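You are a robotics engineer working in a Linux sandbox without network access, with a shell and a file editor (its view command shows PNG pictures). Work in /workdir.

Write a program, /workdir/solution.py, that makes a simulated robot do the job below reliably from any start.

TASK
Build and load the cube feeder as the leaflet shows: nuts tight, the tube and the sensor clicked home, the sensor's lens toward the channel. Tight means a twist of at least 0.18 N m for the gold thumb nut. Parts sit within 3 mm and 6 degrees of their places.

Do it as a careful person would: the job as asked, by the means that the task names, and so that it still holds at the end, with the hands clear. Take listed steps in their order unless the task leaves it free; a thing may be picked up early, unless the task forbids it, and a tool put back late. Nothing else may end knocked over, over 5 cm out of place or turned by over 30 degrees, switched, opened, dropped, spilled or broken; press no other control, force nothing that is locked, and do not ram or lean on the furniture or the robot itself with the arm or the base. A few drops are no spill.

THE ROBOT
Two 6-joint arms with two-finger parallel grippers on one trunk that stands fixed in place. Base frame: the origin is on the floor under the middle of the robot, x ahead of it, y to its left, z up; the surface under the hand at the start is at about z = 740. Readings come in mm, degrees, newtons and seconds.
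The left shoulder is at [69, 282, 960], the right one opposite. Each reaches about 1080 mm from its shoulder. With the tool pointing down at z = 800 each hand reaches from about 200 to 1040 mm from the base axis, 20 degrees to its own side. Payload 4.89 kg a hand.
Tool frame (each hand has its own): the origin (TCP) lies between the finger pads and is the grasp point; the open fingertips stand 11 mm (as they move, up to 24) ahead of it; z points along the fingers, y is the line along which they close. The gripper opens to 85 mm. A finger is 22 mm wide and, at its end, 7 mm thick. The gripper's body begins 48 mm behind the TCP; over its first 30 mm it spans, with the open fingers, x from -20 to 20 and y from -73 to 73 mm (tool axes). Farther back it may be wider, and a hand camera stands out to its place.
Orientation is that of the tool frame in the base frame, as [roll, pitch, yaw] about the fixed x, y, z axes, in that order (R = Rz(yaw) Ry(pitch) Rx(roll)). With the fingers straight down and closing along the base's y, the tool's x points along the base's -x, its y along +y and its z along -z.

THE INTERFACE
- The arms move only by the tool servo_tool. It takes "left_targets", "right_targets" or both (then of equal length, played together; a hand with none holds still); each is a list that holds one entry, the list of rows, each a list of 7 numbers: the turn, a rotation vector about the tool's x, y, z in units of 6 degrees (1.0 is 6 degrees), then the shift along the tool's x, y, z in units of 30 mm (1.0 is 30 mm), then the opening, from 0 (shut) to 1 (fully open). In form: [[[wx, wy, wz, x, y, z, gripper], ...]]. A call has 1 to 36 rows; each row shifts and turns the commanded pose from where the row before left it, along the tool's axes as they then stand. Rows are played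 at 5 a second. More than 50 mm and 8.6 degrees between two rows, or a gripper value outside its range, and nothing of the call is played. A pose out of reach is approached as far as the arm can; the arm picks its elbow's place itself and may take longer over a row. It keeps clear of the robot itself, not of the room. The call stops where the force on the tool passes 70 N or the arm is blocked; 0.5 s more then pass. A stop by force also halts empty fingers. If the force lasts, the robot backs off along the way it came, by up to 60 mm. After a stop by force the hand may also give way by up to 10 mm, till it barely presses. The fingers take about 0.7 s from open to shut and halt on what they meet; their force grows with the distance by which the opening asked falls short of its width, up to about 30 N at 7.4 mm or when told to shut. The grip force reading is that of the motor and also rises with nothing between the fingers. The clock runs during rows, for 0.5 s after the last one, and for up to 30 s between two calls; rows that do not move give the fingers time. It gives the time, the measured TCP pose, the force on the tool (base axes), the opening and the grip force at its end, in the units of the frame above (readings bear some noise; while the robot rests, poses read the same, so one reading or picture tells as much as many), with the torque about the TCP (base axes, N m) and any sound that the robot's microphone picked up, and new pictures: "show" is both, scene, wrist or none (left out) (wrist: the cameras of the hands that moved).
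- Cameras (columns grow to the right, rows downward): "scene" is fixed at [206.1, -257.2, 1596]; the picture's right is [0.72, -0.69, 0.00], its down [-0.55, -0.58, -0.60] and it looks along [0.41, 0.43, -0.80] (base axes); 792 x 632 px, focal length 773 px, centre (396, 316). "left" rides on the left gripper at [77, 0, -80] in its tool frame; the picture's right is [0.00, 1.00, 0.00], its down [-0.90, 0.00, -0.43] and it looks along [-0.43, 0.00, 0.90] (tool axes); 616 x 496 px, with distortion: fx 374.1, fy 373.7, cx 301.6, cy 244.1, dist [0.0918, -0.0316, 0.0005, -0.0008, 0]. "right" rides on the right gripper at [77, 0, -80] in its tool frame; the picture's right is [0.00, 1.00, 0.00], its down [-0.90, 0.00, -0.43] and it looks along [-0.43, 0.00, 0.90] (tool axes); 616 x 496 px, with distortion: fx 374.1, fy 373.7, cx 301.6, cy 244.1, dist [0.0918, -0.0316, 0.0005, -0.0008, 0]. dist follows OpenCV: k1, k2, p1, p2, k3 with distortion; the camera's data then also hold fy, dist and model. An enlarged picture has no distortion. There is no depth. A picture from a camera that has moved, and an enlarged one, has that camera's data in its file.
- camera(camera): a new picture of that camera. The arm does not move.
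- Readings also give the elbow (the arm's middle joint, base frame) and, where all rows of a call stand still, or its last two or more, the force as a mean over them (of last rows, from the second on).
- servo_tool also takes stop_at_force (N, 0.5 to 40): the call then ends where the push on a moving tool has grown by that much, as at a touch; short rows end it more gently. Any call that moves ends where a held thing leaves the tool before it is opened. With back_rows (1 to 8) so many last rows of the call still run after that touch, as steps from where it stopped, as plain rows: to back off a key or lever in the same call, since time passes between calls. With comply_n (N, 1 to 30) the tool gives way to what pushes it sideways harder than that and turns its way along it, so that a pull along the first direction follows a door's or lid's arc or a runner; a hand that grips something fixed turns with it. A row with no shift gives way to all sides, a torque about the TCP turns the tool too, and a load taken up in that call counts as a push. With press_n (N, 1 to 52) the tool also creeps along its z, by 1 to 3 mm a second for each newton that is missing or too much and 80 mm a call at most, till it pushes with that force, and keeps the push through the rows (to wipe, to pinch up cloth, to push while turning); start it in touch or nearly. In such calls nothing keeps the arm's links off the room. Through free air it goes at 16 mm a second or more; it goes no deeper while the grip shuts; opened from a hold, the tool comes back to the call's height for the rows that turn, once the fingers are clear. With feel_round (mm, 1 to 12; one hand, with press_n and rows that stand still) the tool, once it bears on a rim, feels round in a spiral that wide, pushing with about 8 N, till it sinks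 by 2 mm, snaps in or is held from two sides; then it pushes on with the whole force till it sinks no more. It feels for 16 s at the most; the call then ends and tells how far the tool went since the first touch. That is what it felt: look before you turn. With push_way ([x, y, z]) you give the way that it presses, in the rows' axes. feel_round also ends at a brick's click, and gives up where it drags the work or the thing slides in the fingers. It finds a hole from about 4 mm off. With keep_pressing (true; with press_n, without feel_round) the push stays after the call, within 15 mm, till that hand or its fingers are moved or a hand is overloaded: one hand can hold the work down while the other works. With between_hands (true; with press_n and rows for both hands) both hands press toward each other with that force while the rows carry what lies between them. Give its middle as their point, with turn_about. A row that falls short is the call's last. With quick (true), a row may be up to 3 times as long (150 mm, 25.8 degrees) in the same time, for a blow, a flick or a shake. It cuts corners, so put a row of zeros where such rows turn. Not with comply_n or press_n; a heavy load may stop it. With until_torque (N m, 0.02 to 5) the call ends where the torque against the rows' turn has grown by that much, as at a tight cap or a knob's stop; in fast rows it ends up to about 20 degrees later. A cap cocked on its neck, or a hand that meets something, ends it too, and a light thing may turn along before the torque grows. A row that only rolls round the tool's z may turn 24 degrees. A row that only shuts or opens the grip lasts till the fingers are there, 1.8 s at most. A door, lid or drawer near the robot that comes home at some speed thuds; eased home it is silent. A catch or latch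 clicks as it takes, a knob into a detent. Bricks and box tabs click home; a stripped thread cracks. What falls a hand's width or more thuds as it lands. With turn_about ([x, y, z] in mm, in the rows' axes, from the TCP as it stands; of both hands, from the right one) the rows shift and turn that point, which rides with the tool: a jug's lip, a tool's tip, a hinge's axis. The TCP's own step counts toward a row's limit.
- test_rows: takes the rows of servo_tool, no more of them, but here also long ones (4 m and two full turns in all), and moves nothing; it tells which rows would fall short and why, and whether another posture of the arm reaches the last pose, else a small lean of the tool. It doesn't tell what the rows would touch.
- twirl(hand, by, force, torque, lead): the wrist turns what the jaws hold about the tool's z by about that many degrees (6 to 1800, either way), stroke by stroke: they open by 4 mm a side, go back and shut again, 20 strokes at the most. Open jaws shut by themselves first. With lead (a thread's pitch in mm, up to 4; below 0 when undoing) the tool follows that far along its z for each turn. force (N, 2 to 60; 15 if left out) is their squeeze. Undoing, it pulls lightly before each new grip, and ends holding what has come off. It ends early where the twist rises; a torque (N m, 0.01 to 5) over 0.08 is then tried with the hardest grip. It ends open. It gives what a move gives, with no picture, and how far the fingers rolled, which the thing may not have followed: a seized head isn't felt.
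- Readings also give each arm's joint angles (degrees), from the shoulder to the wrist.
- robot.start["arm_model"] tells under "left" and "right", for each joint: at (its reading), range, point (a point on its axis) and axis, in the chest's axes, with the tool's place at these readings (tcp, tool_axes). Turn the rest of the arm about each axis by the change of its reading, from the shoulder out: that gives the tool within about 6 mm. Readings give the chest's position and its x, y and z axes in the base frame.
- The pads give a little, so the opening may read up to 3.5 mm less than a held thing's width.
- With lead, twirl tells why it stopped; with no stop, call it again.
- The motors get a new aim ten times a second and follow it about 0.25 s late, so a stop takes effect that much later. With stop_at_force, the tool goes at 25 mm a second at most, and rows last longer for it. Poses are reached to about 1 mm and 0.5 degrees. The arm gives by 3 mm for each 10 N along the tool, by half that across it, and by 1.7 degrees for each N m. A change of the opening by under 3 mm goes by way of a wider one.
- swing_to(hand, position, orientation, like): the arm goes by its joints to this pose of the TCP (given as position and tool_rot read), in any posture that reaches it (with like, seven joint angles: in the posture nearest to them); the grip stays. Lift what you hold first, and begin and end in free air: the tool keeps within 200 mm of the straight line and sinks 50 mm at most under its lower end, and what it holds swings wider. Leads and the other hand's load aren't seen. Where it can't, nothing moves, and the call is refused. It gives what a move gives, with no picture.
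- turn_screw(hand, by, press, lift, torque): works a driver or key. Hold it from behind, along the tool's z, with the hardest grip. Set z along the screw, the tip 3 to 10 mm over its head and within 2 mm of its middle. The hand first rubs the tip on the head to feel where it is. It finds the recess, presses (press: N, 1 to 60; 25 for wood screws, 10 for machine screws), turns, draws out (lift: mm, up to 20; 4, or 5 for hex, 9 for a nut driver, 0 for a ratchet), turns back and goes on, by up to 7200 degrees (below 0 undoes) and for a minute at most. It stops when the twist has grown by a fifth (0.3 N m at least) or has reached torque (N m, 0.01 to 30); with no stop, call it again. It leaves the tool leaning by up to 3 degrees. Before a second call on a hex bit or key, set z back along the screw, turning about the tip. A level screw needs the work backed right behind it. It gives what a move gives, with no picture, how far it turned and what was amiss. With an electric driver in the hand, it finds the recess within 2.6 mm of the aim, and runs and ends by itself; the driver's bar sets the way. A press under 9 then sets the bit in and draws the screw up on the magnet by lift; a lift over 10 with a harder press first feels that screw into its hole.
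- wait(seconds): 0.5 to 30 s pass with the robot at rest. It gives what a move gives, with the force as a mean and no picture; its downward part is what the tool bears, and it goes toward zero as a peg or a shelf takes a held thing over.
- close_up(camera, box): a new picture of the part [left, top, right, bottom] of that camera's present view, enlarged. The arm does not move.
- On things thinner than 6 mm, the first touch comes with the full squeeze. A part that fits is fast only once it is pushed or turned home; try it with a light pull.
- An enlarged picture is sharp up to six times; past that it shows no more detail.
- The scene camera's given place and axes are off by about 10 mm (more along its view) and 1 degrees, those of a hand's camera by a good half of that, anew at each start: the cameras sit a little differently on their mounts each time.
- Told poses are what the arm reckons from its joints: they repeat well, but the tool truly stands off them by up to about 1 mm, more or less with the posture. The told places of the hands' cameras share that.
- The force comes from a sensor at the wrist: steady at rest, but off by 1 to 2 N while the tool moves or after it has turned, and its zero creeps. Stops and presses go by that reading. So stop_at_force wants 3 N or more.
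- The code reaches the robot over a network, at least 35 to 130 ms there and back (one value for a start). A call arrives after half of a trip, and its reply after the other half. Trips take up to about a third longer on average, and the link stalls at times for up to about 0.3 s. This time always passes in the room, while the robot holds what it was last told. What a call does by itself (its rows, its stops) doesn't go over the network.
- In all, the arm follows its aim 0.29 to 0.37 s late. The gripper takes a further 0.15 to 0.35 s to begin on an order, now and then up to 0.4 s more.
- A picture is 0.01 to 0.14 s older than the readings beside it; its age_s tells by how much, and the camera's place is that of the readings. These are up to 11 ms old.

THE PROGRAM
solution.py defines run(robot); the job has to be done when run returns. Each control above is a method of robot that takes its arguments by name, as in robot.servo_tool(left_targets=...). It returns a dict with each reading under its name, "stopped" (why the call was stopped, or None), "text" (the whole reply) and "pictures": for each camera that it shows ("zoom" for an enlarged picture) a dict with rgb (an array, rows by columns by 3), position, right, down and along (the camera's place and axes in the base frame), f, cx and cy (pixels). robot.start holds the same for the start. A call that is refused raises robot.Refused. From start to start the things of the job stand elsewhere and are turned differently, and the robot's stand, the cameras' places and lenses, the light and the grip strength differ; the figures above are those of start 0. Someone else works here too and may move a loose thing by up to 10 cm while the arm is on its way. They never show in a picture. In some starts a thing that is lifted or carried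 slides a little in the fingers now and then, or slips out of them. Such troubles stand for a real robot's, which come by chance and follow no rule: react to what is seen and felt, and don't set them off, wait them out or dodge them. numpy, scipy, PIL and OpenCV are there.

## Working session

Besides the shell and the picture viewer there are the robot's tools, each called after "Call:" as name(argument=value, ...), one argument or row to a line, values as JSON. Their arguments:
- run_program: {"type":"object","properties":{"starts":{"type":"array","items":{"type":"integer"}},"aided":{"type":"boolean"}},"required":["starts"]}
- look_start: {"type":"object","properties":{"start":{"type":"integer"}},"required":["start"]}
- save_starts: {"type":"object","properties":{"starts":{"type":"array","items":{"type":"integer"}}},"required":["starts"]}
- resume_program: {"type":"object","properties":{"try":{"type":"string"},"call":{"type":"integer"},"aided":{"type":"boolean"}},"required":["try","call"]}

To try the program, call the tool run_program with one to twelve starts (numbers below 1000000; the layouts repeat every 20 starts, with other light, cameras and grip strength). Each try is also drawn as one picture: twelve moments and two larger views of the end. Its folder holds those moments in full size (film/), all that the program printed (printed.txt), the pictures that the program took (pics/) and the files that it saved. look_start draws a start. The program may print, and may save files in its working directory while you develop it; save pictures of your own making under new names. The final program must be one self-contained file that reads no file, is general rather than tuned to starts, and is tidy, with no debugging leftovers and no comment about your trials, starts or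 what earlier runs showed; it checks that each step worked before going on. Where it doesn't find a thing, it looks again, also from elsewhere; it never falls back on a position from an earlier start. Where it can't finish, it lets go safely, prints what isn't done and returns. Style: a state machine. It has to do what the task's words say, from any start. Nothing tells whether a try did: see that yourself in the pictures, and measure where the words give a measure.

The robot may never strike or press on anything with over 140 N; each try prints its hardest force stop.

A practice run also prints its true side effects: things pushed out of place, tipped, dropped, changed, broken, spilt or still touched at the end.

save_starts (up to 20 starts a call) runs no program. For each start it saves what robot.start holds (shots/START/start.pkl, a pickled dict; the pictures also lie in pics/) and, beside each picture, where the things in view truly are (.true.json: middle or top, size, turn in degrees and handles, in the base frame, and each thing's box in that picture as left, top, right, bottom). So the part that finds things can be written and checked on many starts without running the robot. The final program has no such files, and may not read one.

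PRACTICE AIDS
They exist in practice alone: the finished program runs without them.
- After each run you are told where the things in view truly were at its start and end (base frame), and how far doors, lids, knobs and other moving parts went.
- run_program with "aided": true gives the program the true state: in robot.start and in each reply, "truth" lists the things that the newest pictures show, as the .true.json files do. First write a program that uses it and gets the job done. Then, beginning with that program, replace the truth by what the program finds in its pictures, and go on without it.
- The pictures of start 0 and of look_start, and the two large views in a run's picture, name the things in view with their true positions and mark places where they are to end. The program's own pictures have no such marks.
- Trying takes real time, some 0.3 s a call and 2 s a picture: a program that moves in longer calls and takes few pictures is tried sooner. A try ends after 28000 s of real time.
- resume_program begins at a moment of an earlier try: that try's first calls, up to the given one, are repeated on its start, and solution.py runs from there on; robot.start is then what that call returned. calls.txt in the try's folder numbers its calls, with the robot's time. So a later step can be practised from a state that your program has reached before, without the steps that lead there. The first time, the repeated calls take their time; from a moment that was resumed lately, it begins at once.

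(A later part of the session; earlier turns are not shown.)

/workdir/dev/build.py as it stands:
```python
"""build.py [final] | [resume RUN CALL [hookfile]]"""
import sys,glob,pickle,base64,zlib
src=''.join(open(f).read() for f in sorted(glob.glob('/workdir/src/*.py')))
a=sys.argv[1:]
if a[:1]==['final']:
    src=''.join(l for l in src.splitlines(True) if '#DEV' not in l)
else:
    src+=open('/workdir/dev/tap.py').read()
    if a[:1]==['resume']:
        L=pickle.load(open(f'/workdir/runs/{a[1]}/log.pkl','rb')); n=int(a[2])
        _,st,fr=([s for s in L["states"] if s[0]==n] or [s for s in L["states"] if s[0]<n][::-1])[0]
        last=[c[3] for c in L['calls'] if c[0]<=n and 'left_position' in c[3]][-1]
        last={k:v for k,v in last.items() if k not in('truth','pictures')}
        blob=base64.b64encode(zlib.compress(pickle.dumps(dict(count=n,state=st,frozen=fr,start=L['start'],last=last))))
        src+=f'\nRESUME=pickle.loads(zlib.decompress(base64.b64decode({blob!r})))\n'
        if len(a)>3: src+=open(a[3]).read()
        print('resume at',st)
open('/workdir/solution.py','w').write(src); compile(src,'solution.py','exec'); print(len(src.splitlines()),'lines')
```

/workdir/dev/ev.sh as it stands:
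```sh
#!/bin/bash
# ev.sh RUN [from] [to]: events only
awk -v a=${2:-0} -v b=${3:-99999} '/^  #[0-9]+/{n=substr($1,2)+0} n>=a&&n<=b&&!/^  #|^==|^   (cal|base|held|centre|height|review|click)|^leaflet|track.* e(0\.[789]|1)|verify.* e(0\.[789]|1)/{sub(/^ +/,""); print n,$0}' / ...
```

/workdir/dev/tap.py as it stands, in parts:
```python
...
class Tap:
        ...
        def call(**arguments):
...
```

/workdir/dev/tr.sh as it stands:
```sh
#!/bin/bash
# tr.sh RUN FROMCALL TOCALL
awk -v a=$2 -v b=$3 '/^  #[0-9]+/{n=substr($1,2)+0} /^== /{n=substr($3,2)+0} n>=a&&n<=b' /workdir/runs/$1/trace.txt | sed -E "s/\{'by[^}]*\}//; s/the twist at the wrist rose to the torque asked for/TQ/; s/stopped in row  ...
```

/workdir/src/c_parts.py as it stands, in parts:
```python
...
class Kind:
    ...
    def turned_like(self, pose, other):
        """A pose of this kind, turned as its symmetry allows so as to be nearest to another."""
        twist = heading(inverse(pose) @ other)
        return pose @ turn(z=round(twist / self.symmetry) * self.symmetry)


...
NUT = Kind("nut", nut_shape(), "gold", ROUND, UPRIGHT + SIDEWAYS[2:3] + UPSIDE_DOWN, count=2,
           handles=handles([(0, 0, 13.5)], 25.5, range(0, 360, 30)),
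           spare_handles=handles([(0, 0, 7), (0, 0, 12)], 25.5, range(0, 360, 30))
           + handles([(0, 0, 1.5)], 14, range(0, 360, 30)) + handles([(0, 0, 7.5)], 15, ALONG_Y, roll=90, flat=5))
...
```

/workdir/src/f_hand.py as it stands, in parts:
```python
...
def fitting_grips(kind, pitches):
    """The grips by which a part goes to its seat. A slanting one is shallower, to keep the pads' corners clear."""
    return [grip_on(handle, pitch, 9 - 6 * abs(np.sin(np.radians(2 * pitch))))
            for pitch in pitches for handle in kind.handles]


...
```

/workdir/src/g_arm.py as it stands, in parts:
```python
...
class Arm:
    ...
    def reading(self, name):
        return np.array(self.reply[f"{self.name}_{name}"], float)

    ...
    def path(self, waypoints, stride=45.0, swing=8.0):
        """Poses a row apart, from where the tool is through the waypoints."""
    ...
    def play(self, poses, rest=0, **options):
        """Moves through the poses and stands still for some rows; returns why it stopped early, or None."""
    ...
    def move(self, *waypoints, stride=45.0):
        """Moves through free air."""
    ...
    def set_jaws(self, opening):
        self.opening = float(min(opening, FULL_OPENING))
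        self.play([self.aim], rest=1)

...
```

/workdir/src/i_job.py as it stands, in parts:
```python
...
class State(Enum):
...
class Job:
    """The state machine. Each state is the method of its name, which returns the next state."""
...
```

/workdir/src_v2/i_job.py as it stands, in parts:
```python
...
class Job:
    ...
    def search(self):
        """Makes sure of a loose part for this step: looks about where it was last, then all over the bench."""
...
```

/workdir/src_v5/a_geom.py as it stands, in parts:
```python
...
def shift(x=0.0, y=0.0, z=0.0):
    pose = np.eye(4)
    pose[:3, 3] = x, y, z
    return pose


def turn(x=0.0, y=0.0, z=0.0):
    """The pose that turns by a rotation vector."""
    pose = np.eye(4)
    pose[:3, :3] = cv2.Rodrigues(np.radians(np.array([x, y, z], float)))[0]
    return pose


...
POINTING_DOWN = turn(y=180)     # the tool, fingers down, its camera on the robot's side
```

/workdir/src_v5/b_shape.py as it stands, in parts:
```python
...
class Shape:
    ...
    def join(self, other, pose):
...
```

Call:
run_program(
  starts=[102,110,111,112,113,114,115,116,117,118,119,122],
  aided=false,
)

```text
start 102: the program ran to its end; ended at 1274 s after 396 calls; force stops 0; side effects: none; picture: runs/032_start102/film.png
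truly, at the start (base frame, mm): blue pusher middle [898.0, -26.0, 765.0], turned -93.0 degrees; orange bridge middle [699.0, 200.0, 751.0], turned -97.0 degrees; purple cube middle [662.0, -23.0, 752.0], turned 2.0 degrees; white cube middle [925.0, 121.0, 752.0], turned -154.0 degrees; pink cube middle [525.0, -196.0, 752.0], turned -120.0 degrees; steel weight middle [836.0, -158.0, 762.0], turned 53.0 degrees; gold thumb nut middle [911.0, -280.0, 747.0], turned 49.0 degrees; gold thumb nut middle [704.0, -283.0, 747.0], turned 81.0 degrees; magazine tube middle [770.0, -353.0, 771.0], turned 87.0 degrees; green sensor middle [971.0, 315.0, 762.0], turned 28.0 degrees; sensor stand middle [765.0, 355.0, 748.0], turned -90.0 degrees
truly, at the end (base frame, mm): blue pusher middle [794.0, 60.0, 783.0], turned -90.0 degrees; orange bridge middle [795.0, 10.0, 796.0], turned -89.0 degrees; purple cube middle [795.0, 11.0, 770.0], turned -2.0 degrees; white cube middle [796.0, 9.0, 795.0], turned -179.0 degrees; pink cube middle [795.0, 10.0, 820.0], turned -92.0 degrees; steel weight middle [796.0, 11.0, 855.0], turned 91.0 degrees; gold thumb nut middle [851.0, 10.0, 800.0], turned 55.0 degrees; gold thumb nut middle [739.0, 10.0, 800.0], turned 53.0 degrees; magazine tube middle [795.0, 10.0, 824.0], turned 90.0 degrees; green sensor middle [843.0, -65.0, 772.0], turned -90.0 degrees; black thumb nut middle [675.0, 695.0, 747.0], turned 90.0 degrees; sensor stand middle [765.0, 355.0, 748.0], turned -90.0 degrees
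done 10 real 1691 s {'servo_tool': 493, 'camera': 64, 'close_up': 98, 'twirl': 777}
TIGHTEN: the nut didn't come tight x1; VERIFY: the nut is not home x1

start 110: the program ran to its end; ended at 974 s after 340 calls; force stops 0; side effects: none; picture: runs/032_start110/film.png
truly, at the start (base frame, mm): blue pusher middle [560.0, 123.0, 765.0], turned 142.0 degrees; orange bridge middle [763.0, 280.0, 751.0], turned 43.0 degrees; purple cube middle [835.0, -44.0, 752.0], turned -25.0 degrees; white cube middle [786.0, -115.0, 752.0], turned 102.0 degrees; pink cube middle [875.0, 89.0, 752.0], turned 30.0 degrees; steel weight middle [835.0, -121.0, 762.0], turned -123.0 degrees; gold thumb nut middle [624.0, -63.0, 747.0], turned 53.0 degrees; gold thumb nut middle [552.0, 25.0, 747.0], turned 78.0 degrees; magazine tube middle [767.0, -216.0, 771.0], turned -176.0 degrees; green sensor middle [542.0, 209.0, 762.0], turned 55.0 degrees; sensor stand middle [715.0, 405.0, 748.0], turned -90.0 degrees
truly, at the end (base frame, mm): blue pusher middle [745.0, 110.0, 783.0], turned -90.0 degrees; orange bridge middle [745.0, 60.0, 796.0], turned 90.0 degrees; purple cube middle [745.0, 60.0, 770.0], turned 1.0 degrees; white cube middle [744.0, 59.0, 795.0], turned 90.0 degrees; pink cube middle [744.0, 60.0, 820.0], turned 0.0 degrees; steel weight middle [746.0, 61.0, 855.0], turned -90.0 degrees; gold thumb nut middle [689.0, 60.0, 800.0], turned 21.0 degrees; gold thumb nut middle [801.0, 60.0, 800.0], turned 53.0 degrees; magazine tube middle [745.0, 60.0, 824.0], turned -180.0 degrees; sensor stand middle [715.0, 405.0, 748.0], turned -90.0 degrees; black thumb nut middle [625.0, 745.0, 747.0], turned 90.0 degrees; scrap tray middle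 [765.0, 600.0, 751.0], turned -93.0 degrees
done 10 real 1286 s {'servo_tool': 495, 'camera': 68, 'close_up': 100, 'twirl': 461}

start 111: the program ran to its end; ended at 1053 s after 385 calls; force stops 0; side effects: none; picture: runs/032_start111/film.png
truly, at the start (base frame, mm): blue pusher middle [525.0, 295.0, 765.0], turned -23.0 degrees; orange bridge middle [723.0, 331.0, 751.0], turned -41.0 degrees; purple cube middle [477.0, 72.0, 752.0], turned 48.0 degrees; white cube middle [549.0, 32.0, 752.0], turned 156.0 degrees; pink cube middle [688.0, -269.0, 752.0], turned -68.0 degrees; steel weight middle [763.0, 0.0, 762.0], turned 45.0 degrees; gold thumb nut middle [716.0, -135.0, 747.0], turned -15.0 degrees; gold thumb nut middle [761.0, 150.0, 747.0], turned 171.0 degrees; magazine tube middle [520.0, -229.0, 771.0], turned 14.0 degrees; green sensor middle [523.0, 135.0, 762.0], turned -11.0 degrees; sensor stand middle [615.0, 405.0, 748.0], turned -90.0 degrees; feeder leaflet middle [924.0, 60.0, 873.0], turned -90.0 degrees
truly, at the end (base frame, mm): blue pusher middle [645.0, 110.0, 783.0], turned -90.0 degrees; orange bridge middle [645.0, 60.0, 796.0], turned -90.0 degrees; purple cube middle [644.0, 60.0, 770.0], turned 90.0 degrees; white cube middle [645.0, 60.0, 795.0], turned 91.0 degrees; pink cube middle [646.0, 59.0, 820.0], turned -90.0 degrees; steel weight middle [646.0, 61.0, 855.0], turned 90.0 degrees; gold thumb nut middle [701.0, 60.0, 800.0], turned -7.0 degrees; gold thumb nut middle [589.0, 60.0, 800.0], turned 116.0 degrees; magazine tube middle [645.0, 60.0, 824.0], turned 0.0 degrees; green sensor middle [693.0, -15.0, 772.0], turned -91.0 degrees; sensor stand middle [615.0, 405.0, 748.0],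 turned -90.0 degrees; scrap tray middle [665.0, 600.0, 751.0], turned -93.0 degrees; black thumb nut middle [525.0, 745.0, 747.0], turned 90.0 degrees
done 10 real 1501 s {'servo_tool': 571, 'camera': 72, 'close_up': 119, 'twirl': 459}
CARRY: the fingers are empty x1

start 112: the program ran to its end; ended at 909 s after 331 calls; force stops 0; side effects: none; picture: runs/032_start112/film.png
truly, at the start (base frame, mm): blue pusher middle [510.0, 319.0, 765.0], turned 131.0 degrees; orange bridge middle [524.0, 176.0, 751.0], turned 50.0 degrees; purple cube middle [818.0, 35.0, 752.0], turned -49.0 degrees; white cube middle [582.0, -241.0, 752.0], turned 35.0 degrees; pink cube middle [597.0, -161.0, 752.0], turned 144.0 degrees; steel weight middle [553.0, -9.0, 762.0], turned 169.0 degrees; gold thumb nut middle [738.0, -251.0, 747.0], turned 77.0 degrees; gold thumb nut middle [658.0, -142.0, 747.0], turned 32.0 degrees; magazine tube middle [739.0, -363.0, 771.0], turned -88.0 degrees; green sensor middle [623.0, 260.0, 762.0], turned -169.0 degrees; sensor stand middle [665.0, 355.0, 748.0], turned -90.0 degrees
truly, at the end (base frame, mm): blue pusher middle [695.0, 60.0, 783.0], turned -90.0 degrees; orange bridge middle [695.0, 10.0, 796.0], turned 90.0 degrees; purple cube middle [694.0, 10.0, 770.0], turned -88.0 degrees; white cube middle [694.0, 11.0, 795.0], turned 3.0 degrees; pink cube middle [696.0, 11.0, 820.0], turned -179.0 degrees; steel weight middle [696.0, 11.0, 855.0], turned -180.0 degrees; gold thumb nut middle [751.0, 10.0, 800.0], turned 85.0 degrees; gold thumb nut middle [639.0, 10.0, 800.0], turned 36.0 degrees; magazine tube middle [695.0, 10.0, 824.0], turned -90.0 degrees; green sensor middle [743.0, -65.0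, 772.0], turned -90.0 degrees; sensor stand middle [665.0, 355.0, 748.0], turned -90.0 degrees; black thumb nut middle [575.0, 695.0, 747.0], turned 90.0 degrees; scrap tray middle [715.0, 550.0, 751.0], turned -93.0 degrees
done 10 real 1172 s {'servo_tool': 432, 'camera': 64, 'close_up': 100, 'twirl': 417}

start 113: the program ran to its end; ended at 1130 s after 449 calls; force stops 0; side effects: none; picture: runs/032_start113/film.png
truly, at the start (base frame, mm): blue pusher middle [527.0, 433.0, 765.0], turned -121.0 degrees; orange bridge middle [824.0, 451.0, 751.0], turned -177.0 degrees; purple cube middle [627.0, 114.0, 752.0], turned -142.0 degrees; white cube middle [595.0, 212.0, 752.0], turned -168.0 degrees; pink cube middle [526.0, 83.0, 752.0], turned 53.0 degrees; steel weight middle [636.0, -109.0, 762.0], turned 13.0 degrees; gold thumb nut middle [752.0, -281.0, 747.0], turned -44.0 degrees; gold thumb nut middle [793.0, -69.0, 747.0], turned -124.0 degrees; magazine tube middle [733.0, -223.0, 771.0], turned -68.0 degrees; green sensor middle [634.0, 494.0, 762.0], turned -120.0 degrees; sensor stand middle [715.0, 505.0, 748.0], turned -90.0 degrees
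truly, at the end (base frame, mm): orange bridge middle [745.0, 160.0, 796.0], turned 90.0 degrees; purple cube middle [744.0, 160.0, 770.0], turned -180.0 degrees; white cube middle [746.0, 161.0, 795.0], turned -180.0 degrees; pink cube middle [745.0, 159.0, 820.0], turned 89.0 degrees; steel weight middle [745.0, 160.0, 855.0], turned -1.0 degrees; gold thumb nut middle [801.0, 160.0, 800.0], turned 40.0 degrees; gold thumb nut middle [689.0, 160.0, 800.0], turned -130.0 degrees; magazine tube middle [745.0, 160.0, 824.0], turned -91.0 degrees; sensor stand middle [715.0, 505.0, 748.0], turned -90.0 degrees
done 10 real 1404 s {'servo_tool': 601, 'camera': 78, 'close_up': 122, 'twirl': 398}
CARRY: the fingers are empty x3; INSERT: the pusher stopped 22.3 mm above its seat x1; INSERT: the pusher stopped 23.1 mm above its seat x1

start 114: the program ran to its end; ended at 986 s after 354 calls; force stops 0; side effects: none; picture: runs/032_start114/film.png
truly, at the start (base frame, mm): blue pusher middle [658.0, 233.0, 765.0], turned -117.0 degrees; orange bridge middle [450.0, 153.0, 751.0], turned -162.0 degrees; purple cube middle [708.0, -273.0, 752.0], turned 125.0 degrees; white cube middle [788.0, -311.0, 752.0], turned 121.0 degrees; pink cube middle [596.0, -333.0, 752.0], turned 57.0 degrees; steel weight middle [506.0, -24.0, 762.0], turned 25.0 degrees; gold thumb nut middle [564.0, -181.0, 747.0], turned 51.0 degrees; gold thumb nut middle [666.0, -181.0, 747.0], turned 12.0 degrees; magazine tube middle [519.0, -110.0, 771.0], turned 126.0 degrees; green sensor middle [598.0, 166.0, 762.0], turned 97.0 degrees; sensor stand middle [615.0, 355.0, 748.0], turned -90.0 degrees
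truly, at the end (base frame, mm): orange bridge middle [645.0, 10.0, 796.0], turned -90.0 degrees; purple cube middle [646.0, 8.0, 770.0], turned 90.0 degrees; white cube middle [645.0, 11.0, 795.0], turned 89.0 degrees; pink cube middle [644.0, 11.0, 820.0], turned 90.0 degrees; steel weight middle [644.0, 10.0, 855.0], turned 0.0 degrees; gold thumb nut middle [589.0, 10.0, 800.0], turned 25.0 degrees; gold thumb nut middle [701.0, 10.0, 800.0], turned 14.0 degrees; magazine tube middle [645.0, 10.0, 824.0], turned -180.0 degrees; sensor stand middle [615.0, 355.0, 748.0], turned -90.0 degrees; scrap tray middle [665.0, 550.0, 751.0], turned -93.0 degrees; black thumb nut middle [525.0, 695.0, 747.0], turned 90.0 degrees
done 10 real 1310 s {'servo_tool': 515, 'camera': 77, 'close_up': 106, 'twirl': 446}
NUDGE_CUBE: the first cube is off its place, and c x3

start 115: the program ran to its end; ended at 928 s after 356 calls; force stops 0; side effects: none; picture: runs/032_start115/film.png
truly, at the start (base frame, mm): blue pusher middle [504.0, 129.0, 765.0], turned -158.0 degrees; orange bridge middle [820.0, 312.0, 751.0], turned -171.0 degrees; purple cube middle [717.0, -181.0, 752.0], turned -39.0 degrees; white cube middle [593.0, 100.0, 752.0], turned -26.0 degrees; pink cube middle [855.0, 58.0, 752.0], turned -159.0 degrees; steel weight middle [901.0, -279.0, 762.0], turned 179.0 degrees; gold thumb nut middle [873.0, -59.0, 747.0], turned -169.0 degrees; gold thumb nut middle [611.0, -24.0, 747.0], turned 161.0 degrees; magazine tube middle [589.0, -89.0, 771.0], turned 72.0 degrees; green sensor middle [550.0, 257.0, 762.0], turned 100.0 degrees; sensor stand middle [715.0, 455.0, 748.0], turned -90.0 degrees; scrap tray middle [765.0, 650.0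, 751.0], turned -93.0 degrees
truly, at the end (base frame, mm): blue pusher middle [745.0, 160.0, 783.0], turned -90.0 degrees; orange bridge middle [745.0, 110.0, 796.0], turned 90.0 degrees; purple cube middle [745.0, 109.0, 770.0], turned 2.0 degrees; white cube middle [745.0, 111.0, 795.0], turned 4.0 degrees; pink cube middle [744.0, 110.0, 820.0], turned 179.0 degrees; steel weight middle [745.0, 111.0, 855.0], turned -179.0 degrees; gold thumb nut middle [801.0, 110.0, 800.0], turned -136.0 degrees; gold thumb nut middle [689.0, 110.0, 800.0], turned 127.0 degrees; magazine tube middle [745.0, 110.0, 824.0], turned 90.0 degrees; green sensor middle [793.0, 35.0, 772.0], turned -90.0 degrees; sensor stand middle [715.0, 455.0, 748.0], turned -90.0 degrees
done 10 real 1229 s {'servo_tool': 469, 'camera': 66, 'close_up': 107, 'twirl': 418}

start 116: the program ran to its end; ended at 966 s after 340 calls; force stops 0; side effects: none; picture: runs/032_start116/film.png
truly, at the start (base frame, mm): blue pusher middle [593.0, 144.0, 765.0], turned -91.0 degrees; orange bridge middle [836.0, 376.0, 751.0], turned 81.0 degrees; purple cube middle [719.0, -84.0, 752.0], turned -119.0 degrees; white cube middle [508.0, -28.0, 752.0], turned -126.0 degrees; pink cube middle [633.0, -24.0, 752.0], turned -52.0 degrees; steel weight middle [862.0, -11.0, 762.0], turned 141.0 degrees; gold thumb nut middle [869.0, 188.0, 747.0], turned 112.0 degrees; gold thumb nut middle [880.0, 54.0, 747.0], turned -40.0 degrees; magazine tube middle [593.0, 46.0, 771.0], turned 73.0 degrees; green sensor middle [662.0, 254.0, 762.0], turned 59.0 degrees; sensor stand middle [715.0, 455.0, 748.0], turned -90.0 degrees
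truly, at the end (base frame, mm): blue pusher middle [746.0, 160.0, 783.0], turned -90.0 degrees; orange bridge middle [745.0, 109.0, 796.0], turned 90.0 degrees; purple cube middle [745.0, 110.0, 770.0], turned -90.0 degrees; white cube middle [746.0, 111.0, 795.0], turned -89.0 degrees; pink cube middle [745.0, 111.0, 820.0], turned 0.0 degrees; steel weight middle [745.0, 110.0, 855.0], turned 180.0 degrees; gold thumb nut middle [689.0, 110.0, 800.0], turned 59.0 degrees; gold thumb nut middle [801.0, 110.0, 800.0], turned -89.0 degrees; magazine tube middle [745.0, 109.0, 824.0], turned 90.0 degrees; green sensor middle [793.0, 35.0, 772.0], turned -90.0 degrees; sensor stand middle [715.0, 455.0, 748.0], turned -90.0 degrees
done 10 real 1286 s {'servo_tool': 481, 'camera': 67, 'close_up': 98, 'twirl': 485}
NUDGE_CUBE: the first cube is off its place, and c x1

start 117: the program ran to its end; ended at 925 s after 334 calls; force stops 0; side effects: none; picture: runs/032_start117/film.png
truly, at the start (base frame, mm): blue pusher middle [592.0, 271.0, 765.0], turned -147.0 degrees; orange bridge middle [836.0, 368.0, 751.0], turned 33.0 degrees; purple cube middle [744.0, -328.0, 752.0], turned 171.0 degrees; white cube middle [474.0, 78.0, 752.0], turned -108.0 degrees; pink cube middle [646.0, -165.0, 752.0], turned 153.0 degrees; steel weight middle [565.0, -159.0, 762.0], turned -144.0 degrees; gold thumb nut middle [505.0, -182.0, 747.0], turned 118.0 degrees; gold thumb nut middle [680.0, -244.0, 747.0], turned -102.0 degrees; magazine tube middle [612.0, -101.0, 771.0], turned 135.0 degrees; green sensor middle [666.0, 243.0, 762.0], turned 133.0 degrees; sensor stand middle [615.0, 405.0, 748.0], turned -90.0 degrees; feeder leaflet middle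 [865.0, -35.0, 873.0], turned -86.0 degrees
truly, at the end (base frame, mm): blue pusher middle [645.0, 112.0, 783.0], turned -91.0 degrees; orange bridge middle [646.0, 60.0, 796.0], turned 90.0 degrees; purple cube middle [644.0, 59.0, 770.0], turned 180.0 degrees; white cube middle [645.0, 60.0, 795.0], turned -90.0 degrees; pink cube middle [647.0, 59.0, 820.0], turned 180.0 degrees; steel weight middle [647.0, 60.0, 855.0], turned -90.0 degrees; gold thumb nut middle [589.0, 60.0, 800.0], turned 121.0 degrees; gold thumb nut middle [701.0, 60.0, 800.0], turned -94.0 degrees; magazine tube middle [646.0, 60.0, 824.0], turned 180.0 degrees; green sensor middle [693.0, -15.0, 772.0], turned -90.0 degrees; sensor stand middle [615.0, 405.0, 748.0], turned -90.0 degrees; scrap tray middle [665.0, 600.0, 751.0], turned -93.0 degrees; black thumb nut middle [525.0, 745.0, 747.0], turned 90.0 degrees
done 10 real 1211 s {'servo_tool': 470, 'camera': 63, 'close_up': 92, 'twirl': 435}

start 118: the program ran to its end; ended at 916 s after 346 calls; force stops 0; side effects: none; picture: runs/032_start118/film.png
truly, at the start (base frame, mm): blue pusher middle [538.0, 264.0, 765.0], turned 56.0 degrees; orange bridge middle [721.0, 299.0, 751.0], turned 112.0 degrees; purple cube middle [555.0, 35.0, 752.0], turned -82.0 degrees; white cube middle [507.0, -130.0, 752.0], turned -95.0 degrees; pink cube middle [530.0, -201.0, 752.0], turned 49.0 degrees; steel weight middle [652.0, -105.0, 762.0], turned -153.0 degrees; gold thumb nut middle [598.0, -238.0, 747.0], turned 53.0 degrees; gold thumb nut middle [747.0, -142.0, 747.0], turned 140.0 degrees; magazine tube middle [791.0, -237.0, 771.0], turned 15.0 degrees; green sensor middle [781.0, 401.0,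 762.0], turned 165.0 degrees; sensor stand middle [615.0, 405.0, 748.0], turned -90.0 degrees
truly, at the end (base frame, mm): blue pusher middle [644.0, 110.0, 783.0], turned -90.0 degrees; orange bridge middle [646.0, 60.0, 796.0], turned 90.0 degrees; purple cube middle [644.0, 59.0, 770.0], turned -88.0 degrees; white cube middle [646.0, 61.0, 795.0], turned -92.0 degrees; pink cube middle [647.0, 61.0, 820.0], turned 89.0 degrees; steel weight middle [647.0, 61.0, 855.0], turned -180.0 degrees; gold thumb nut middle [701.0, 60.0, 800.0], turned 59.0 degrees; gold thumb nut middle [589.0, 60.0, 800.0], turned 147.0 degrees; magazine tube middle [646.0, 60.0, 824.0], turned 0.0 degrees; sensor stand middle [615.0, 405.0, 748.0], turned -90.0 degrees; scrap tray middle [665.0, 600.0, 751.0], turned -93.0 degrees; black thumb nut middle [525.0, 745.0, 747.0], turned 90.0 degrees
done 10 real 1246 s {'servo_tool': 479, 'camera': 68, 'close_up': 96, 'twirl': 446}
INSERT: the pusher stopped 23.2 mm above its seat x1; NUDGE_CUBE: the first cube is off its place, and c x3

start 119: the program ran to its end; ended at 964 s after 345 calls; force stops 0; side effects: none; picture: runs/032_start119/film.png
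truly, at the start (base frame, mm): blue pusher middle [502.0, 305.0, 765.0], turned 151.0 degrees; orange bridge middle [879.0, 303.0, 751.0], turned 95.0 degrees; purple cube middle [540.0, 60.0, 752.0], turned -84.0 degrees; white cube middle [652.0, -234.0, 752.0], turned 67.0 degrees; pink cube middle [645.0, -52.0, 752.0], turned -104.0 degrees; steel weight middle [751.0, -17.0, 762.0], turned -52.0 degrees; gold thumb nut middle [760.0, 98.0, 747.0], turned -155.0 degrees; gold thumb nut middle [746.0, -302.0, 747.0], turned 17.0 degrees; magazine tube middle [506.0, -189.0, 771.0], turned -89.0 degrees; green sensor middle [519.0, 232.0, 762.0], turned -23.0 degrees; sensor stand middle [615.0, 455.0, 748.0], turned -90.0 degrees; feeder leaflet middle [891.0, -29.0, 873.0], turned -91.0 degrees
truly, at the end (base frame, mm): blue pusher middle [645.0, 160.0, 783.0], turned -90.0 degrees; orange bridge middle [646.0, 110.0, 796.0], turned 90.0 degrees; purple cube middle [644.0, 109.0, 770.0], turned -89.0 degrees; white cube middle [646.0, 112.0, 795.0], turned 90.0 degrees; pink cube middle [646.0, 112.0, 820.0], turned -90.0 degrees; steel weight middle [646.0, 111.0, 855.0], turned 0.0 degrees; gold thumb nut middle [589.0, 110.0, 800.0], turned 178.0 degrees; gold thumb nut middle [701.0, 110.0, 800.0], turned 24.0 degrees; magazine tube middle [646.0, 110.0, 824.0], turned -90.0 degrees; sensor stand middle [615.0, 455.0, 748.0], turned -90.0 degrees; scrap tray middle [665.0, 650.0, 751.0], turned -93.0 degrees; black thumb nut middle [525.0, 795.0, 747.0], turned 90.0 degrees
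done 10 real 1234 s {'servo_tool': 470, 'camera': 71, 'close_up': 112, 'twirl': 423}
NUDGE_CUBE: the first cube is off its place, and c x1

start 122: the program ran to its end; ended at 986 s after 351 calls; force stops 0; side effects: none; picture: runs/032_start122/film.png
truly, at the start (base frame, mm): blue pusher middle [898.0, -27.0, 765.0], turned -93.0 degrees; orange bridge middle [699.0, 200.0, 751.0], turned -97.0 degrees; purple cube middle [662.0, -23.0, 752.0], turned 2.0 degrees; white cube middle [925.0, 121.0, 752.0], turned -154.0 degrees; pink cube middle [525.0, -196.0, 752.0], turned -120.0 degrees; steel weight middle [836.0, -158.0, 762.0], turned 53.0 degrees; gold thumb nut middle [911.0, -280.0, 747.0], turned 49.0 degrees; gold thumb nut middle [704.0, -283.0, 747.0], turned 81.0 degrees; magazine tube middle [769.0, -353.0, 771.0], turned 87.0 degrees; green sensor middle [971.0, 314.0, 762.0], turned 28.0 degrees
truly, at the end (base frame, mm): blue pusher middle [795.0, 60.0, 783.0], turned -90.0 degrees; orange bridge middle [795.0, 10.0, 796.0], turned -90.0 degrees; purple cube middle [796.0, 10.0, 770.0], turned -2.0 degrees; white cube middle [795.0, 10.0, 795.0], turned 179.0 degrees; pink cube middle [796.0, 11.0, 820.0], turned -91.0 degrees; steel weight middle [795.0, 10.0, 855.0], turned 90.0 degrees; gold thumb nut middle [851.0, 10.0, 800.0], turned 60.0 degrees; gold thumb nut middle [739.0, 10.0, 800.0], turned 65.0 degrees; magazine tube middle [795.0, 10.0, 824.0], turned 90.0 degrees; green sensor middle [843.0, -65.0, 772.0], turned -89.0 degrees; black thumb nut middle [675.0, 695.0, 747.0], turned 90.0 degrees; sensor stand middle [765.0, 355.0, 748.0], turned -90.0 degrees
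done 10 real 1281 s {'servo_tool': 502, 'camera': 69, 'close_up': 98, 'twirl': 456}
```

```bash
cd /workdir; for s in 102 122; do echo $s; grep -E "twirl|TIGHTEN|RUN_DOWN" runs/032_start$s/trace.txt | sed -E 's/\{.by.: ([0-9]+), .lead.: 1.0, .torque.: ([0-9.]+)\}/by\1 T\2/; s/ r\[[^]]*\]//; s/ n0//' | cut -c1-230 | head -40; done
```

```text
102
== RUN_DOWN @157 nut
  #161 twirl r by900 T0.1 t366 p[739.3, 10.4, 827.1] f[2.4, 0.4, -2.4] tz0.04 w37.9 g0 fingers rolled: 900.0 | strokes: 6
  #163 twirl r by900 T0.1 t429 p[739.3, 10.0, 824.0] f[2.5, 0.8, -2.9] tz0.03 w37.9 g0 fingers rolled: 900.0 | strokes: 6
  #165 twirl r by900 T0.1 t464 p[738.9, 10.2, 822.9] f[0.7, 0.2, -0.6] tz-0.02 w37.9 g0 fingers rolled: 244.0 | strokes: 4 | stopped: the twist at the wrist rose to the torque asked for
== TIGHTEN @165 nut
  #167 twirl r by150 T0.28 t484 p[739.4, 10.6, 823.0] f[2.8, 0.3, -3.1] tz0.03 w38.4 g0 fingers rolled: 150.0 | strokes: 3
  #169 twirl r by40 T0.21 t508 p[739.5, 11.0, 824.8] f[2.9, 0.3, -2.7] tz0.04 w38.4 g0 fingers rolled: 40.0 | strokes: 2
  #171 twirl r by150 T0.28 t529 p[739.6, 10.3, 823.4] f[1.3, 1.0, -1.8] tz0.00 w37.9 g0 fingers rolled: 1.0 | strokes: 2 | stopped: the twist at the wrist rose to the torque asked for
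  #173 twirl r by40 T0.21 t545 p[739.2, 10.1, 823.3] f[2.1, 0.4, -2.4] tz0.01 w38.4 g0 fingers rolled: 40.0 | strokes: 2
  #175 twirl r by150 T0.28 t563 p[739.1, 10.2, 824.1] f[2.5, 0.7, -3.0] tz0.03 w38.4 g0 fingers rolled: 150.0 | strokes: 2
  #177 twirl r by40 T0.21 t571 p[739.1, 9.9, 822.7] f[3.1, 0.7, -3.5] tz0.03 w38.4 g0 fingers rolled: 40.0 | strokes: 1
  #179 twirl r by150 T0.28 t593 p[739.1, 10.3, 823.7] f[1.6, 0.9, -1.9] tz0.00 w39.1 g0 fingers rolled: 9.0 | strokes: 2 | stopped: the twist at the wrist rose to the torque asked for
  #181 twirl r by40 T0.21 t601 p[739.3, 9.7, 823.4] f[2.6, 0.8, -2.7] tz0.02 w37.7 g0 fingers rolled: 40.0 | strokes: 1
TIGHTEN: the nut didn't come tight
== RUN_DOWN @194 nut
  #198 twirl l by900 T0.1 t644 p[738.3, 10.1, 821.2] f[-3.9, 6.4, 2.7] tz0.02 w38.4 g0 fingers rolled: 0.0 | strokes: 2 | stopped: the twist at the wrist rose to the torque asked for
== TIGHTEN @198 nut
  #200 twirl l by150 T0.28 t674 p[738.7, 10.5, 822.2] f[-4.5, 7.5, 3.4] tz0.03 w38.4 g0 fingers rolled: 150.0 | strokes: 4
  #202 twirl l by40 T0.21 t694 p[738.8, 11.8, 821.9] f[-4.2, 6.2, 2.8] tz0.01 w39.1 g0 fingers rolled: 1.0 | strokes: 2 | stopped: the twist at the wrist rose to the torque asked for
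== RUN_DOWN @224 nut
  #228 twirl r by900 T0.1 t800 p[851.3, 10.4, 826.0] f[2.0, 0.0, -2.9] tz0.02 w37.9 g0 fingers rolled: 900.0 | strokes: 6
  #230 twirl r by900 T0.1 t863 p[851.3, 10.7, 822.7] f[2.0, 0.2, -3.0] tz0.01 w37.9 g0 fingers rolled: 900.0 | strokes: 6
  #232 twirl r by900 T0.1 t899 p[850.6, 10.1, 822.4] f[-0.4, -0.2, -0.8] tz-0.03 w37.9 g0 fingers rolled: 222.0 | strokes: 4 | stopped: the twist at the wrist rose to the torque asked for
== TIGHTEN @232 nut
  #234 twirl r by150 T0.28 t913 p[851.1, 10.4, 822.2] f[0.1, 0.2, -1.2] tz-0.01 w37.9 g0 fingers rolled: 9.0 | strokes: 2 | stopped: the twist at the wrist rose to the torque asked for
  #236 twirl r by40 T0.21 t929 p[851.8, 10.2, 822.3] f[0.8, 0.0, -2.0] tz0.00 w37.9 g0 fingers rolled: 20.0 | strokes: 2 | stopped: the twist at the wrist rose to the torque asked for
  #238 twirl r by150 T0.28 t944 p[851.5, 10.3, 822.3] f[0.6, 0.0, -1.2] tz-0.02 w37.9 g0 fingers rolled: 30.0 | strokes: 2 | stopped: the twist at the wrist rose to the torque asked for
  #240 twirl r by40 T0.21 t959 p[850.9, 10.7, 822.2] f[0.7, -0.2, -1.6] tz-0.01 w37.9 g0 fingers rolled: 21.0 | strokes: 2 | stopped: the twist at the wrist rose to the torque asked for
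  #242 twirl r by150 T0.28 t988 p[851.4, 9.7, 821.8] f[1.3, -0.3, -3.0] tz0.00 w37.7 g0 fingers rolled: 150.0 | strokes: 4
  #244 twirl r by40 T0.21 t1004 p[851.1, 10.1, 821.8] f[1.8, 0.2, -2.9] tz0.01 w39.1 g0 fingers rolled: 20.0 | strokes: 2 | stopped: the twist at the wrist rose to the torque asked for
  #246 twirl r by150 T0.28 t1041 p[851.2, 10.5, 821.6] f[2.0, 0.2, -3.0] tz0.03 w37.7 g0 fingers rolled: 150.0 | strokes: 5
  #248 twirl r by40 T0.21 t1062 p[851.2, 9.6, 821.7] f[1.8, 0.2, -2.7] tz0.01 w39.1 g0 fingers rolled: 1.0 | strokes: 2 | stopped: the twist at the wrist rose to the torque asked for
122
== RUN_DOWN @140 nut
  #144 twirl r by900 T0.1 t328 p[739.8, 9.4, 825.7] f[-1.0, 0.6, 3.3] tz-0.12 w38.1 g0 fingers rolled: 900.0 | strokes: 6
  #146 twirl r by900 T0.1 t394 p[739.2, 9.9, 823.2] f[-0.9, 0.3, 3.4] tz-0.14 w38.1 g0 fingers rolled: 900.0 | strokes: 6
  #148 twirl r by900 T0.1 t432 p[739.2, 9.4, 821.9] f[-0.1, 0.6, 0.1] tz-0.02 w38.1 g0 fingers rolled: 241.0 | strokes: 4 | stopped: the twist at the wrist rose to the torque asked for
== TIGHTEN @148 nut
  #150 twirl r by150 T0.28 t451 p[739.4, 9.4, 822.7] f[-0.3, 0.2, 1.8] tz-0.09 w38.1 g0 fingers rolled: 41.0 | strokes: 2 | stopped: the twist at the wrist rose to the torque asked for
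  #152 twirl r by40 T0.21 t464 p[739.5, 9.3, 823.4] f[-0.2, 0.7, 2.4] tz-0.10 w38.1 g0 fingers rolled: 1.0 | strokes: 2 | stopped: the twist at the wrist rose to the torque asked for
== RUN_DOWN @173 nut
  #177 twirl r by900 T0.1 t568 p[851.4, 9.3, 826.9] f[-0.4, -1.3, 3.8] tz-0.13 w38.1 g0 fingers rolled: 900.0 | strokes: 6
  #179 twirl r by900 T0.1 t634 p[851.2, 9.6, 822.5] f[0.2, -1.1, 3.1] tz-0.13 w38.1 g0 fingers rolled: 900.0 | strokes: 6
  #181 twirl r by900 T0.1 t670 p[851.8, 9.8, 822.3] f[-0.2, -0.5, -0.3] tz-0.03 w38.1 g0 fingers rolled: 221.0 | strokes: 4 | stopped: the twist at the wrist rose to the torque asked for
== TIGHTEN @181 nut
  #183 twirl r by150 T0.28 t684 p[852.8, 9.6, 822.6] f[-0.1, -1.4, 0.6] tz-0.05 w38.1 g0 fingers rolled: 8.0 | strokes: 2 | stopped: the twist at the wrist rose to the torque asked for
  #185 twirl r by40 T0.21 t699 p[851.3, 9.6, 822.6] f[-0.3, -1.0, 0.8] tz-0.04 w38.1 g0 fingers rolled: 0.0 | strokes: 2 | stopped: the twist at the wrist rose to the torque asked for
```

```bash
cd /workdir; for s in 102 110 111 112 113 114 115 116 117 118 119 122; do echo -n "$s: "; grep "   foot" runs/032_start$s/trace.txt | awk '{printf "%.1f ", $2}'; echo; done; dev/ev.sh 032_start113 60 200 | head -50; dev/ev.sh 032_start118 55 100
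```

```text
102: -1.0 -1.0 -1.2 -0.8 -0.8 
110: -0.2 0.0 -0.6 0.0 -0.2 
111: -0.6 -0.6 -0.8 -0.2 -0.2 
112: -0.4 -0.4 -0.8 -0.6 -0.6 
113: 4.8 5.0 -0.2 -0.2 0.0 0.0 
114: 3.6 3.6 3.8 3.8 4.0 1.6 
115: 0.8 0.8 1.4 1.2 1.4 
116: 1.6 1.6 2.8 2.8 1.4 1.8 0.4 
117: 2.4 2.6 0.8 1.2 1.2 1.2 
118: 3.2 3.2 2.8 3.2 3.0 1.2 
119: -0.6 -0.6 5.2 5.0 0.8 1.2 
122: 5.6 5.6 1.2 2.0 0.2 0.4 0.4 
70 CARRY: the fingers are empty
75 seen pusher [483 419 752] y-86 L90 e0.87 c0.96 1.0
75 plan left pitch 90 leans 0 0 flaw 0.8 w 70 o 85 to 90 relay 
92 seen pusher [442 -57 752] y-134 L90 e0.93 c1.00 1.0
92 plan left pitch 50 leans 40 50 flaw 0.8 w 70 o 85 to 0 relay 
109 seen pusher [460 -75 764] y-89 L0.0 e0.85 c0.98 1.0
109 plan left pitch 0 leans 0 0 flaw 0.0 w 18 o 42 to 0 
125 INSERT: the pusher stopped 22 mm above its seat
133 INSERT: the pusher stopped 23 mm above its seat
144 done: pusher in the channel
147 plan left pitch 0 leans 0 0 flaw 0.0 w 22 o 46 to 0 
167 done: sensor clicked into its socket
170 plan left pitch 0 leans 0 0 flaw 0.0 w 44 o 68 to 0 
189 done: bridge on the studs
192 plan right pitch 0 leans 0 0 flaw 0.0 w 26 o 50 to 0 
196 forget nut
196 seen nut [731 -91 747] y-0.6 L0.0 e0.93 c0.92 1.0
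196 plan left pitch 0 leans 0 0 flaw 0.0 w 26 o 50 to 0 
57 plan left pitch 0 leans 0 0 flaw 0.0 w 18 o 42 to 0 
73 INSERT: the pusher stopped 23 mm above its seat
84 done: pusher in the channel
87 plan left pitch 0 leans 0 0 flaw 0.0 w 22 o 46 to 0 
```

```bash
cd /workdir/dev; cat > t42.py <<'E'
import pickle,glob,os,sys
for d in sorted(sum((glob.glob('/workdir/runs/%s_*/log.pkl'%p) for p in sys.argv[1:]),[])):
    t=open(os.path.dirname(d)+'/trace.txt').read().split('\n'); import re
    out=[]; g=[]
    for l in t:
        m=re.search(r"twirl (.) .*'torque': ([0-9.]+).*tz(\S+).*rolled: ([-0-9.]+) \| strokes: (\d+)(.*)",l)
        if m and m[2]!='0.1': out.append(('F' if m[2]=='0.28' else 't')+('%d'%float(m[4]) if m[6] else 'x')+'/'+m[5])
        if l.startswith('== TIGHTEN'): out.append('|'+last)
        if m: last=m[1]
        m=re.search(r"servo (.) .* w(2[2-5]\.\d) g(\d+)",l)
        if m and int(m[3])>10: g.append(int(m[3]))
    print(d.split('/')[3][1:], g and sorted(g)[len(g)//2],' '.join(out))
E
python t42.py 024 032 025; grep -n "twirl\|until_torque" e*.py | cut -c1-200 | head -20
```

```text
24_start20 41 |l F8/2 t0/2 |l F8/2 t0/2
24_start21 35 |r F8/2 t0/2 |l F0/2 t0/2
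24_start22 41 |r F7/2 t0/2 |l F7/2 t0/2
24_start23 41 |r F1/2 t1/2 |r F1/2 t1/2
24_start32 33 |l F8/2 t0/2 |r F12/2 t0/2
24_start33 36 |r F0/2 t0/2 |l F8/2 t0/2
24_start34 33 |l F0/2 t0/2 |r F8/2 t0/2
24_start35 [] 
24_start36 29 |l F57/2 t0/2 |l F9/2 t0/2
24_start37 41 |r F11/2 t1/2 |r F9/2 t1/2
24_start38 21 |r Fx/3 t7/2 |r Fx/2 t0/2
24_start39 32 |l F8/2 t0/2 |r F8/2 t0/2
25_start20 41 |r F8/2 t0/2
25_start35 26 |r F0/2 t0/2 |l F8/2 t0/2
25_start44 31 |r F9/2 t0/2 |l F1/2 t0/2
25_start45 30 |r F8/2 t1/2
25_start46 40 |l F8/2 t0/2
25_start47 31 |l F16/2 t0/2 |r F1/2 t1/2
25_start48 45 
25_start49 42 |r F9/2 t1/2 |l F9/2 t0/2
32_start102 29 |r Fx/3 tx/2 F1/2 tx/2 Fx/2 tx/1 F9/2 tx/1 |l Fx/4 t1/2 |r F9/2 t20/2 F30/2 t21/2 Fx/4 t20/2 Fx/5 t1/2
32_start110 43 |l F7/2 t0/2 |l F7/2 t0/2
32_start111 41 |l F1/2 t1/2 |r F1/2 t1/2
32_start112 36 |l F8/2 t0/2 |r F8/2 t0/2
32_start113 33 |l F0/2 t0/2 |l F8/2 t0/2
32_start114 33 |l F9/2 t0/2 |r F9/2 t0/2
32_start115 34 |r F9/2 t1/2 |l F1/2 t0/2
32_start116 24 |l Fx/4 t8/2 |l F122/4 t0/2
32_start117 28 |r F18/2 t0/2 |r F1/2 t0/2
32_start118 29 |r F1/2 t1/2 |r F1/2 t0/2
32_start119 35 |l F1/2 t1/2 |r F8/2 t0/2
32_start122 26 |r F41/2 t1/2 |r F8/2 t0/2
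```

```bash
cd /workdir; cat > dev/h_tight.py <<'E'
def HOOK(job):
    import sys
    def say(*a): print(*a, file=sys.__stdout__)
    def tighten(self):
        arm, nut = self.arm, self.part
        base = NUT.turned_like(self.seat, arm.pose @ POINTING_DOWN) @ fitting_grips(NUT, [0])[0].pose
        def trial(name, pose, step=4, n=8):
            arm.opening = 34
            arm.move(pose)
            arm.play([arm.aim], rest=3)
            t0, f0 = arm.reading("ft_torque"), arm.reading("force")
            arm.set_jaws(0); arm.play([arm.aim], rest=3)
            out = ["%.3f" % (arm.reading("ft_torque") - t0)[2]]
            for _ in range(n):
                arm.play([arm.aim, arm.aim @ turn(z=step / 2), arm.aim @ turn(z=step)], rest=2)
                out.append("%.3f" % (arm.reading("ft_torque") - t0)[2])
            print("X", name, " ".join(out), np.round(arm.reading("force") - f0), arm.width, arm.reading("finger_force"))
            arm.set_jaws(34)
        trial("std", base)
        trial("std", base @ turn(z=20), step=8)
        trial("deep", shift(z=-3.5) @ base)
        trial("shallow", shift(z=3) @ base)
        for force in (60, 60):
            arm.move(base)
            s = arm.call("twirl", hand=arm.name, by=40, lead=1, torque=0.21, force=force)
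            print("X twirl", force, s, arm.reply["fingers rolled"], arm.reply["strokes"])
        return State.DONE
    Job.tighten = tighten
E
python dev/build.py resume 032_start102 165 dev/h_tight.py
```

```text
resume at TIGHTEN
2262 lines
```

Call:
resume_program(
  try="032_start102",
  call=165,
  aided=true,
)

```text
start 102: the program ran to its end; ended at 571 s after 56 calls; force stops 0; side effects: none; picture: runs/033_start102/film.png
truly, at the start (base frame, mm): blue pusher middle [898.0, -26.0, 765.0], turned -93.0 degrees; orange bridge middle [699.0, 200.0, 751.0], turned -97.0 degrees; purple cube middle [662.0, -23.0, 752.0], turned 2.0 degrees; white cube middle [925.0, 121.0, 752.0], turned -154.0 degrees; pink cube middle [525.0, -196.0, 752.0], turned -120.0 degrees; steel weight middle [836.0, -158.0, 762.0], turned 53.0 degrees; gold thumb nut middle [911.0, -280.0, 747.0], turned 49.0 degrees; gold thumb nut middle [704.0, -283.0, 747.0], turned 81.0 degrees; magazine tube middle [770.0, -353.0, 771.0], turned 87.0 degrees; green sensor middle [971.0, 315.0, 762.0], turned 28.0 degrees; sensor stand middle [765.0, 355.0, 748.0], turned -90.0 degrees
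truly, at the end (base frame, mm): blue pusher middle [794.0, 60.0, 783.0], turned -90.0 degrees; orange bridge middle [795.0, 10.0, 796.0], turned -90.0 degrees; purple cube middle [662.0, -23.0, 752.0], turned 2.0 degrees; white cube middle [925.0, 121.0, 752.0], turned -154.0 degrees; pink cube middle [525.0, -196.0, 752.0], turned -120.0 degrees; steel weight middle [836.0, -158.0, 762.0], turned 53.0 degrees; gold thumb nut middle [911.0, -280.0, 747.0], turned 49.0 degrees; gold thumb nut middle [739.0, 10.0, 800.0], turned 63.0 degrees; magazine tube middle [770.0, -353.0, 771.0], turned 87.0 degrees; green sensor middle [843.0, -65.0, 772.0], turned -90.0 degrees; feeder leaflet middle [1069.0, -20.0, 873.0], turned -88.0 degrees; sensor stand middle [765.0, 355.0, 748.0], turned -90.0 degrees
done 0 real 167 s {'servo_tool': 128, 'twirl': 39}
X std 0.010 0.110 0.140 0.200 0.170 0.100 0.130 0. x1; X std -0.050 0.100 0.150 0.090 -0.030 -0.020 0.180 x1; X deep -0.070 -0.010 0.110 0.160 0.080 0.050 0.000 x1; X shallow -0.060 -0.020 0.110 0.170 0.100 0.070 0. x1; X twirl 60 the twist at the wrist rose to the torq x2
```

```bash
cd /workdir; grep "^X" runs/033_start102/trace.txt; dev/tr.sh 032_start118 64 84 | cut -c1-200
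```

```text
X std 0.010 0.110 0.140 0.200 0.170 0.100 0.130 0.130 0.130 [-0.  4.  0.] 25.2 28.7
X std -0.050 0.100 0.150 0.090 -0.030 -0.020 0.180 0.090 -0.010 [-0.  2.  2.] 25.7 29.0
X deep -0.070 -0.010 0.110 0.160 0.080 0.050 0.000 -0.040 -0.060 [ 3.  5. -1.] 25.2 28.1
X shallow -0.060 -0.020 0.110 0.170 0.100 0.070 0.000 -0.010 -0.070 [ 0.  2. -0.] 25.2 29.3
X twirl 60 the twist at the wrist rose to the torque asked for 1.0 2
X twirl 60 the twist at the wrist rose to the torque asked for 1.0 2
#64 l n9  t126 p[526.4 245.6 797.2] r[179.8 0.0 -33.6] f[0.0 -0.1 0.2] tz0.00 w42.6 g0 
track pusher [538.5 264.9 764.1] yaw 56.3 lean 0.0 e0.70 c0.96 [-0.23  0.08  0.  ]
#66 l n1  t128 p[526.4 245.6 797.2] r[179.8 0.0 -33.6] f[0.0 0.1 0.2] tz0.00 w17.9 g29 
#67 l n6  t130 p[526.6 245.4 821.8] r[179.8 0.0 -33.6] f[0.3 -0.1 -1.0] tz-0.02 w17.9 g29 
== CARRY @67 pusher
held pusher [538.8 265.  788.4] yaw 56.1 lean 0.0 e0.75 c0.99 [-0.14 -0.1   0.32] [-0.  -0.   0.2]
#69 l n27  t137 p[644.2 132.3 855.7] r[179.6 0.1 -179.7] f[-0.2 -4.8 1.2] tz0.15 w17.9 g29 
== ALIGN @69 pusher
held pusher [644.  109.7 821.3] yaw -92.9 lean 0.2 e0.64 c0.96 [1.07 0.34 0.95] [-0.  -0.   2.9]
base feeder [645.9  60.3 771.4] yaw -90.0 lean 0.0 e0.97 c0.88 [-0.12  0.11  0.1 ]
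#72 l n3  t139 p[645.1 132.9 846.2] r[179.6 0.1 -177.0] f[0.0 -4.3 1.2] tz0.15 w17.9 g29 
== INSERT @72 pusher
#73 l n22  t141 p[644.6 132.6 839.9] r[179.6 0.0 -177.0] f[-0.3 0.0 -0.3] tz0.00 w17.9 g29 stop 7 force on the tool chan
height 23.25 [-0.13 -0.44 23.25]
held pusher [645.  109.8 805.4] yaw -91.5 lean 0.2 e0.68 c0.97 [ 0.42 -0.21  0.03] [ 0.  -0.   1.3]
INSERT: the pusher stopped 23.2 mm above its seat
== RECOVER @74 pusher
#75 l n4  t143 p[644.7 132.7 851.7] r[179.6 0.1 -177.0] f[-0.2 -0.4 -0.8] tz0.00 w17.9 g29 
== CARRY @75 pusher
held pusher [645.7 110.  817.1] yaw -90.3 lean 0.2 e0.62 c0.97 [-0.56  0.11  0.11] [-0.  -0.  -1.2]
#77 l n5  t145 p[644.9 132.8 857.6] r[179.9 0.2 -176.6] f[0.0 0.0 -0.5] tz0.01 w17.9 g29 
== ALIGN @77 pusher
held pusher [646.1 110.  823.3] yaw -90.2 lean 0.2 e0.64 c0.97 [ 0.04  0.01 -0.15] [0.  0.  0.3]
base feeder [645.7  60.3 771.5] yaw -90.0 lean 0.0 e0.94 c0.91 [-0.13  0.01  0.11]
#80 l n4  t147 p[644.6 133.1 845.9] r[179.9 0.2 -176.6] f[0.0 -0.2 -0.5] tz0.00 w17.9 g29 
== INSERT @80 pusher
#81 l n22  t152 p[644.3 132.8 817.0] r[179.9 0.1 -176.6] f[-0.2 0.0 -0.4] tz0.00 w17.9 g29 
height 0.37 [ 0.07 -0.25  0.37]
== RELEASE @81 pusher
#82 l n5  t155 p[644.3 132.8 817.0] r[179.9 0.2 -176.6] f[-0.5 -0.1 0.1] tz0.00 w27.7 g0 
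#83 l n6  t157 p[644.3 132.8 871.9] r[179.9 0.2 -176.6] f[0.1 0.1 -0.6] tz-0.01 w27.7 g0 
== VERIFY @83 pusher
#84 l n6  t158 p[643.5 107.1 899.0] r[-180.0 9.8 -176.5] f[-0.3 0.4 0.3] tz-0.01 w84.7 g0 
base feeder [646.   60.2 771.3] yaw -89.9 lean 0.0 e0.94 c0.82 [ 0.23 -0.11 -0.16]
verify pusher [645.1 110.  781.8] yaw -89.7 lean 0.6 e0.92 c0.97 [-0.13 -0.62 -0.32] [0.6 0.1 0.3] [1.41 1.11 0.95 0.78 0.58]
done: pusher in the channel
```

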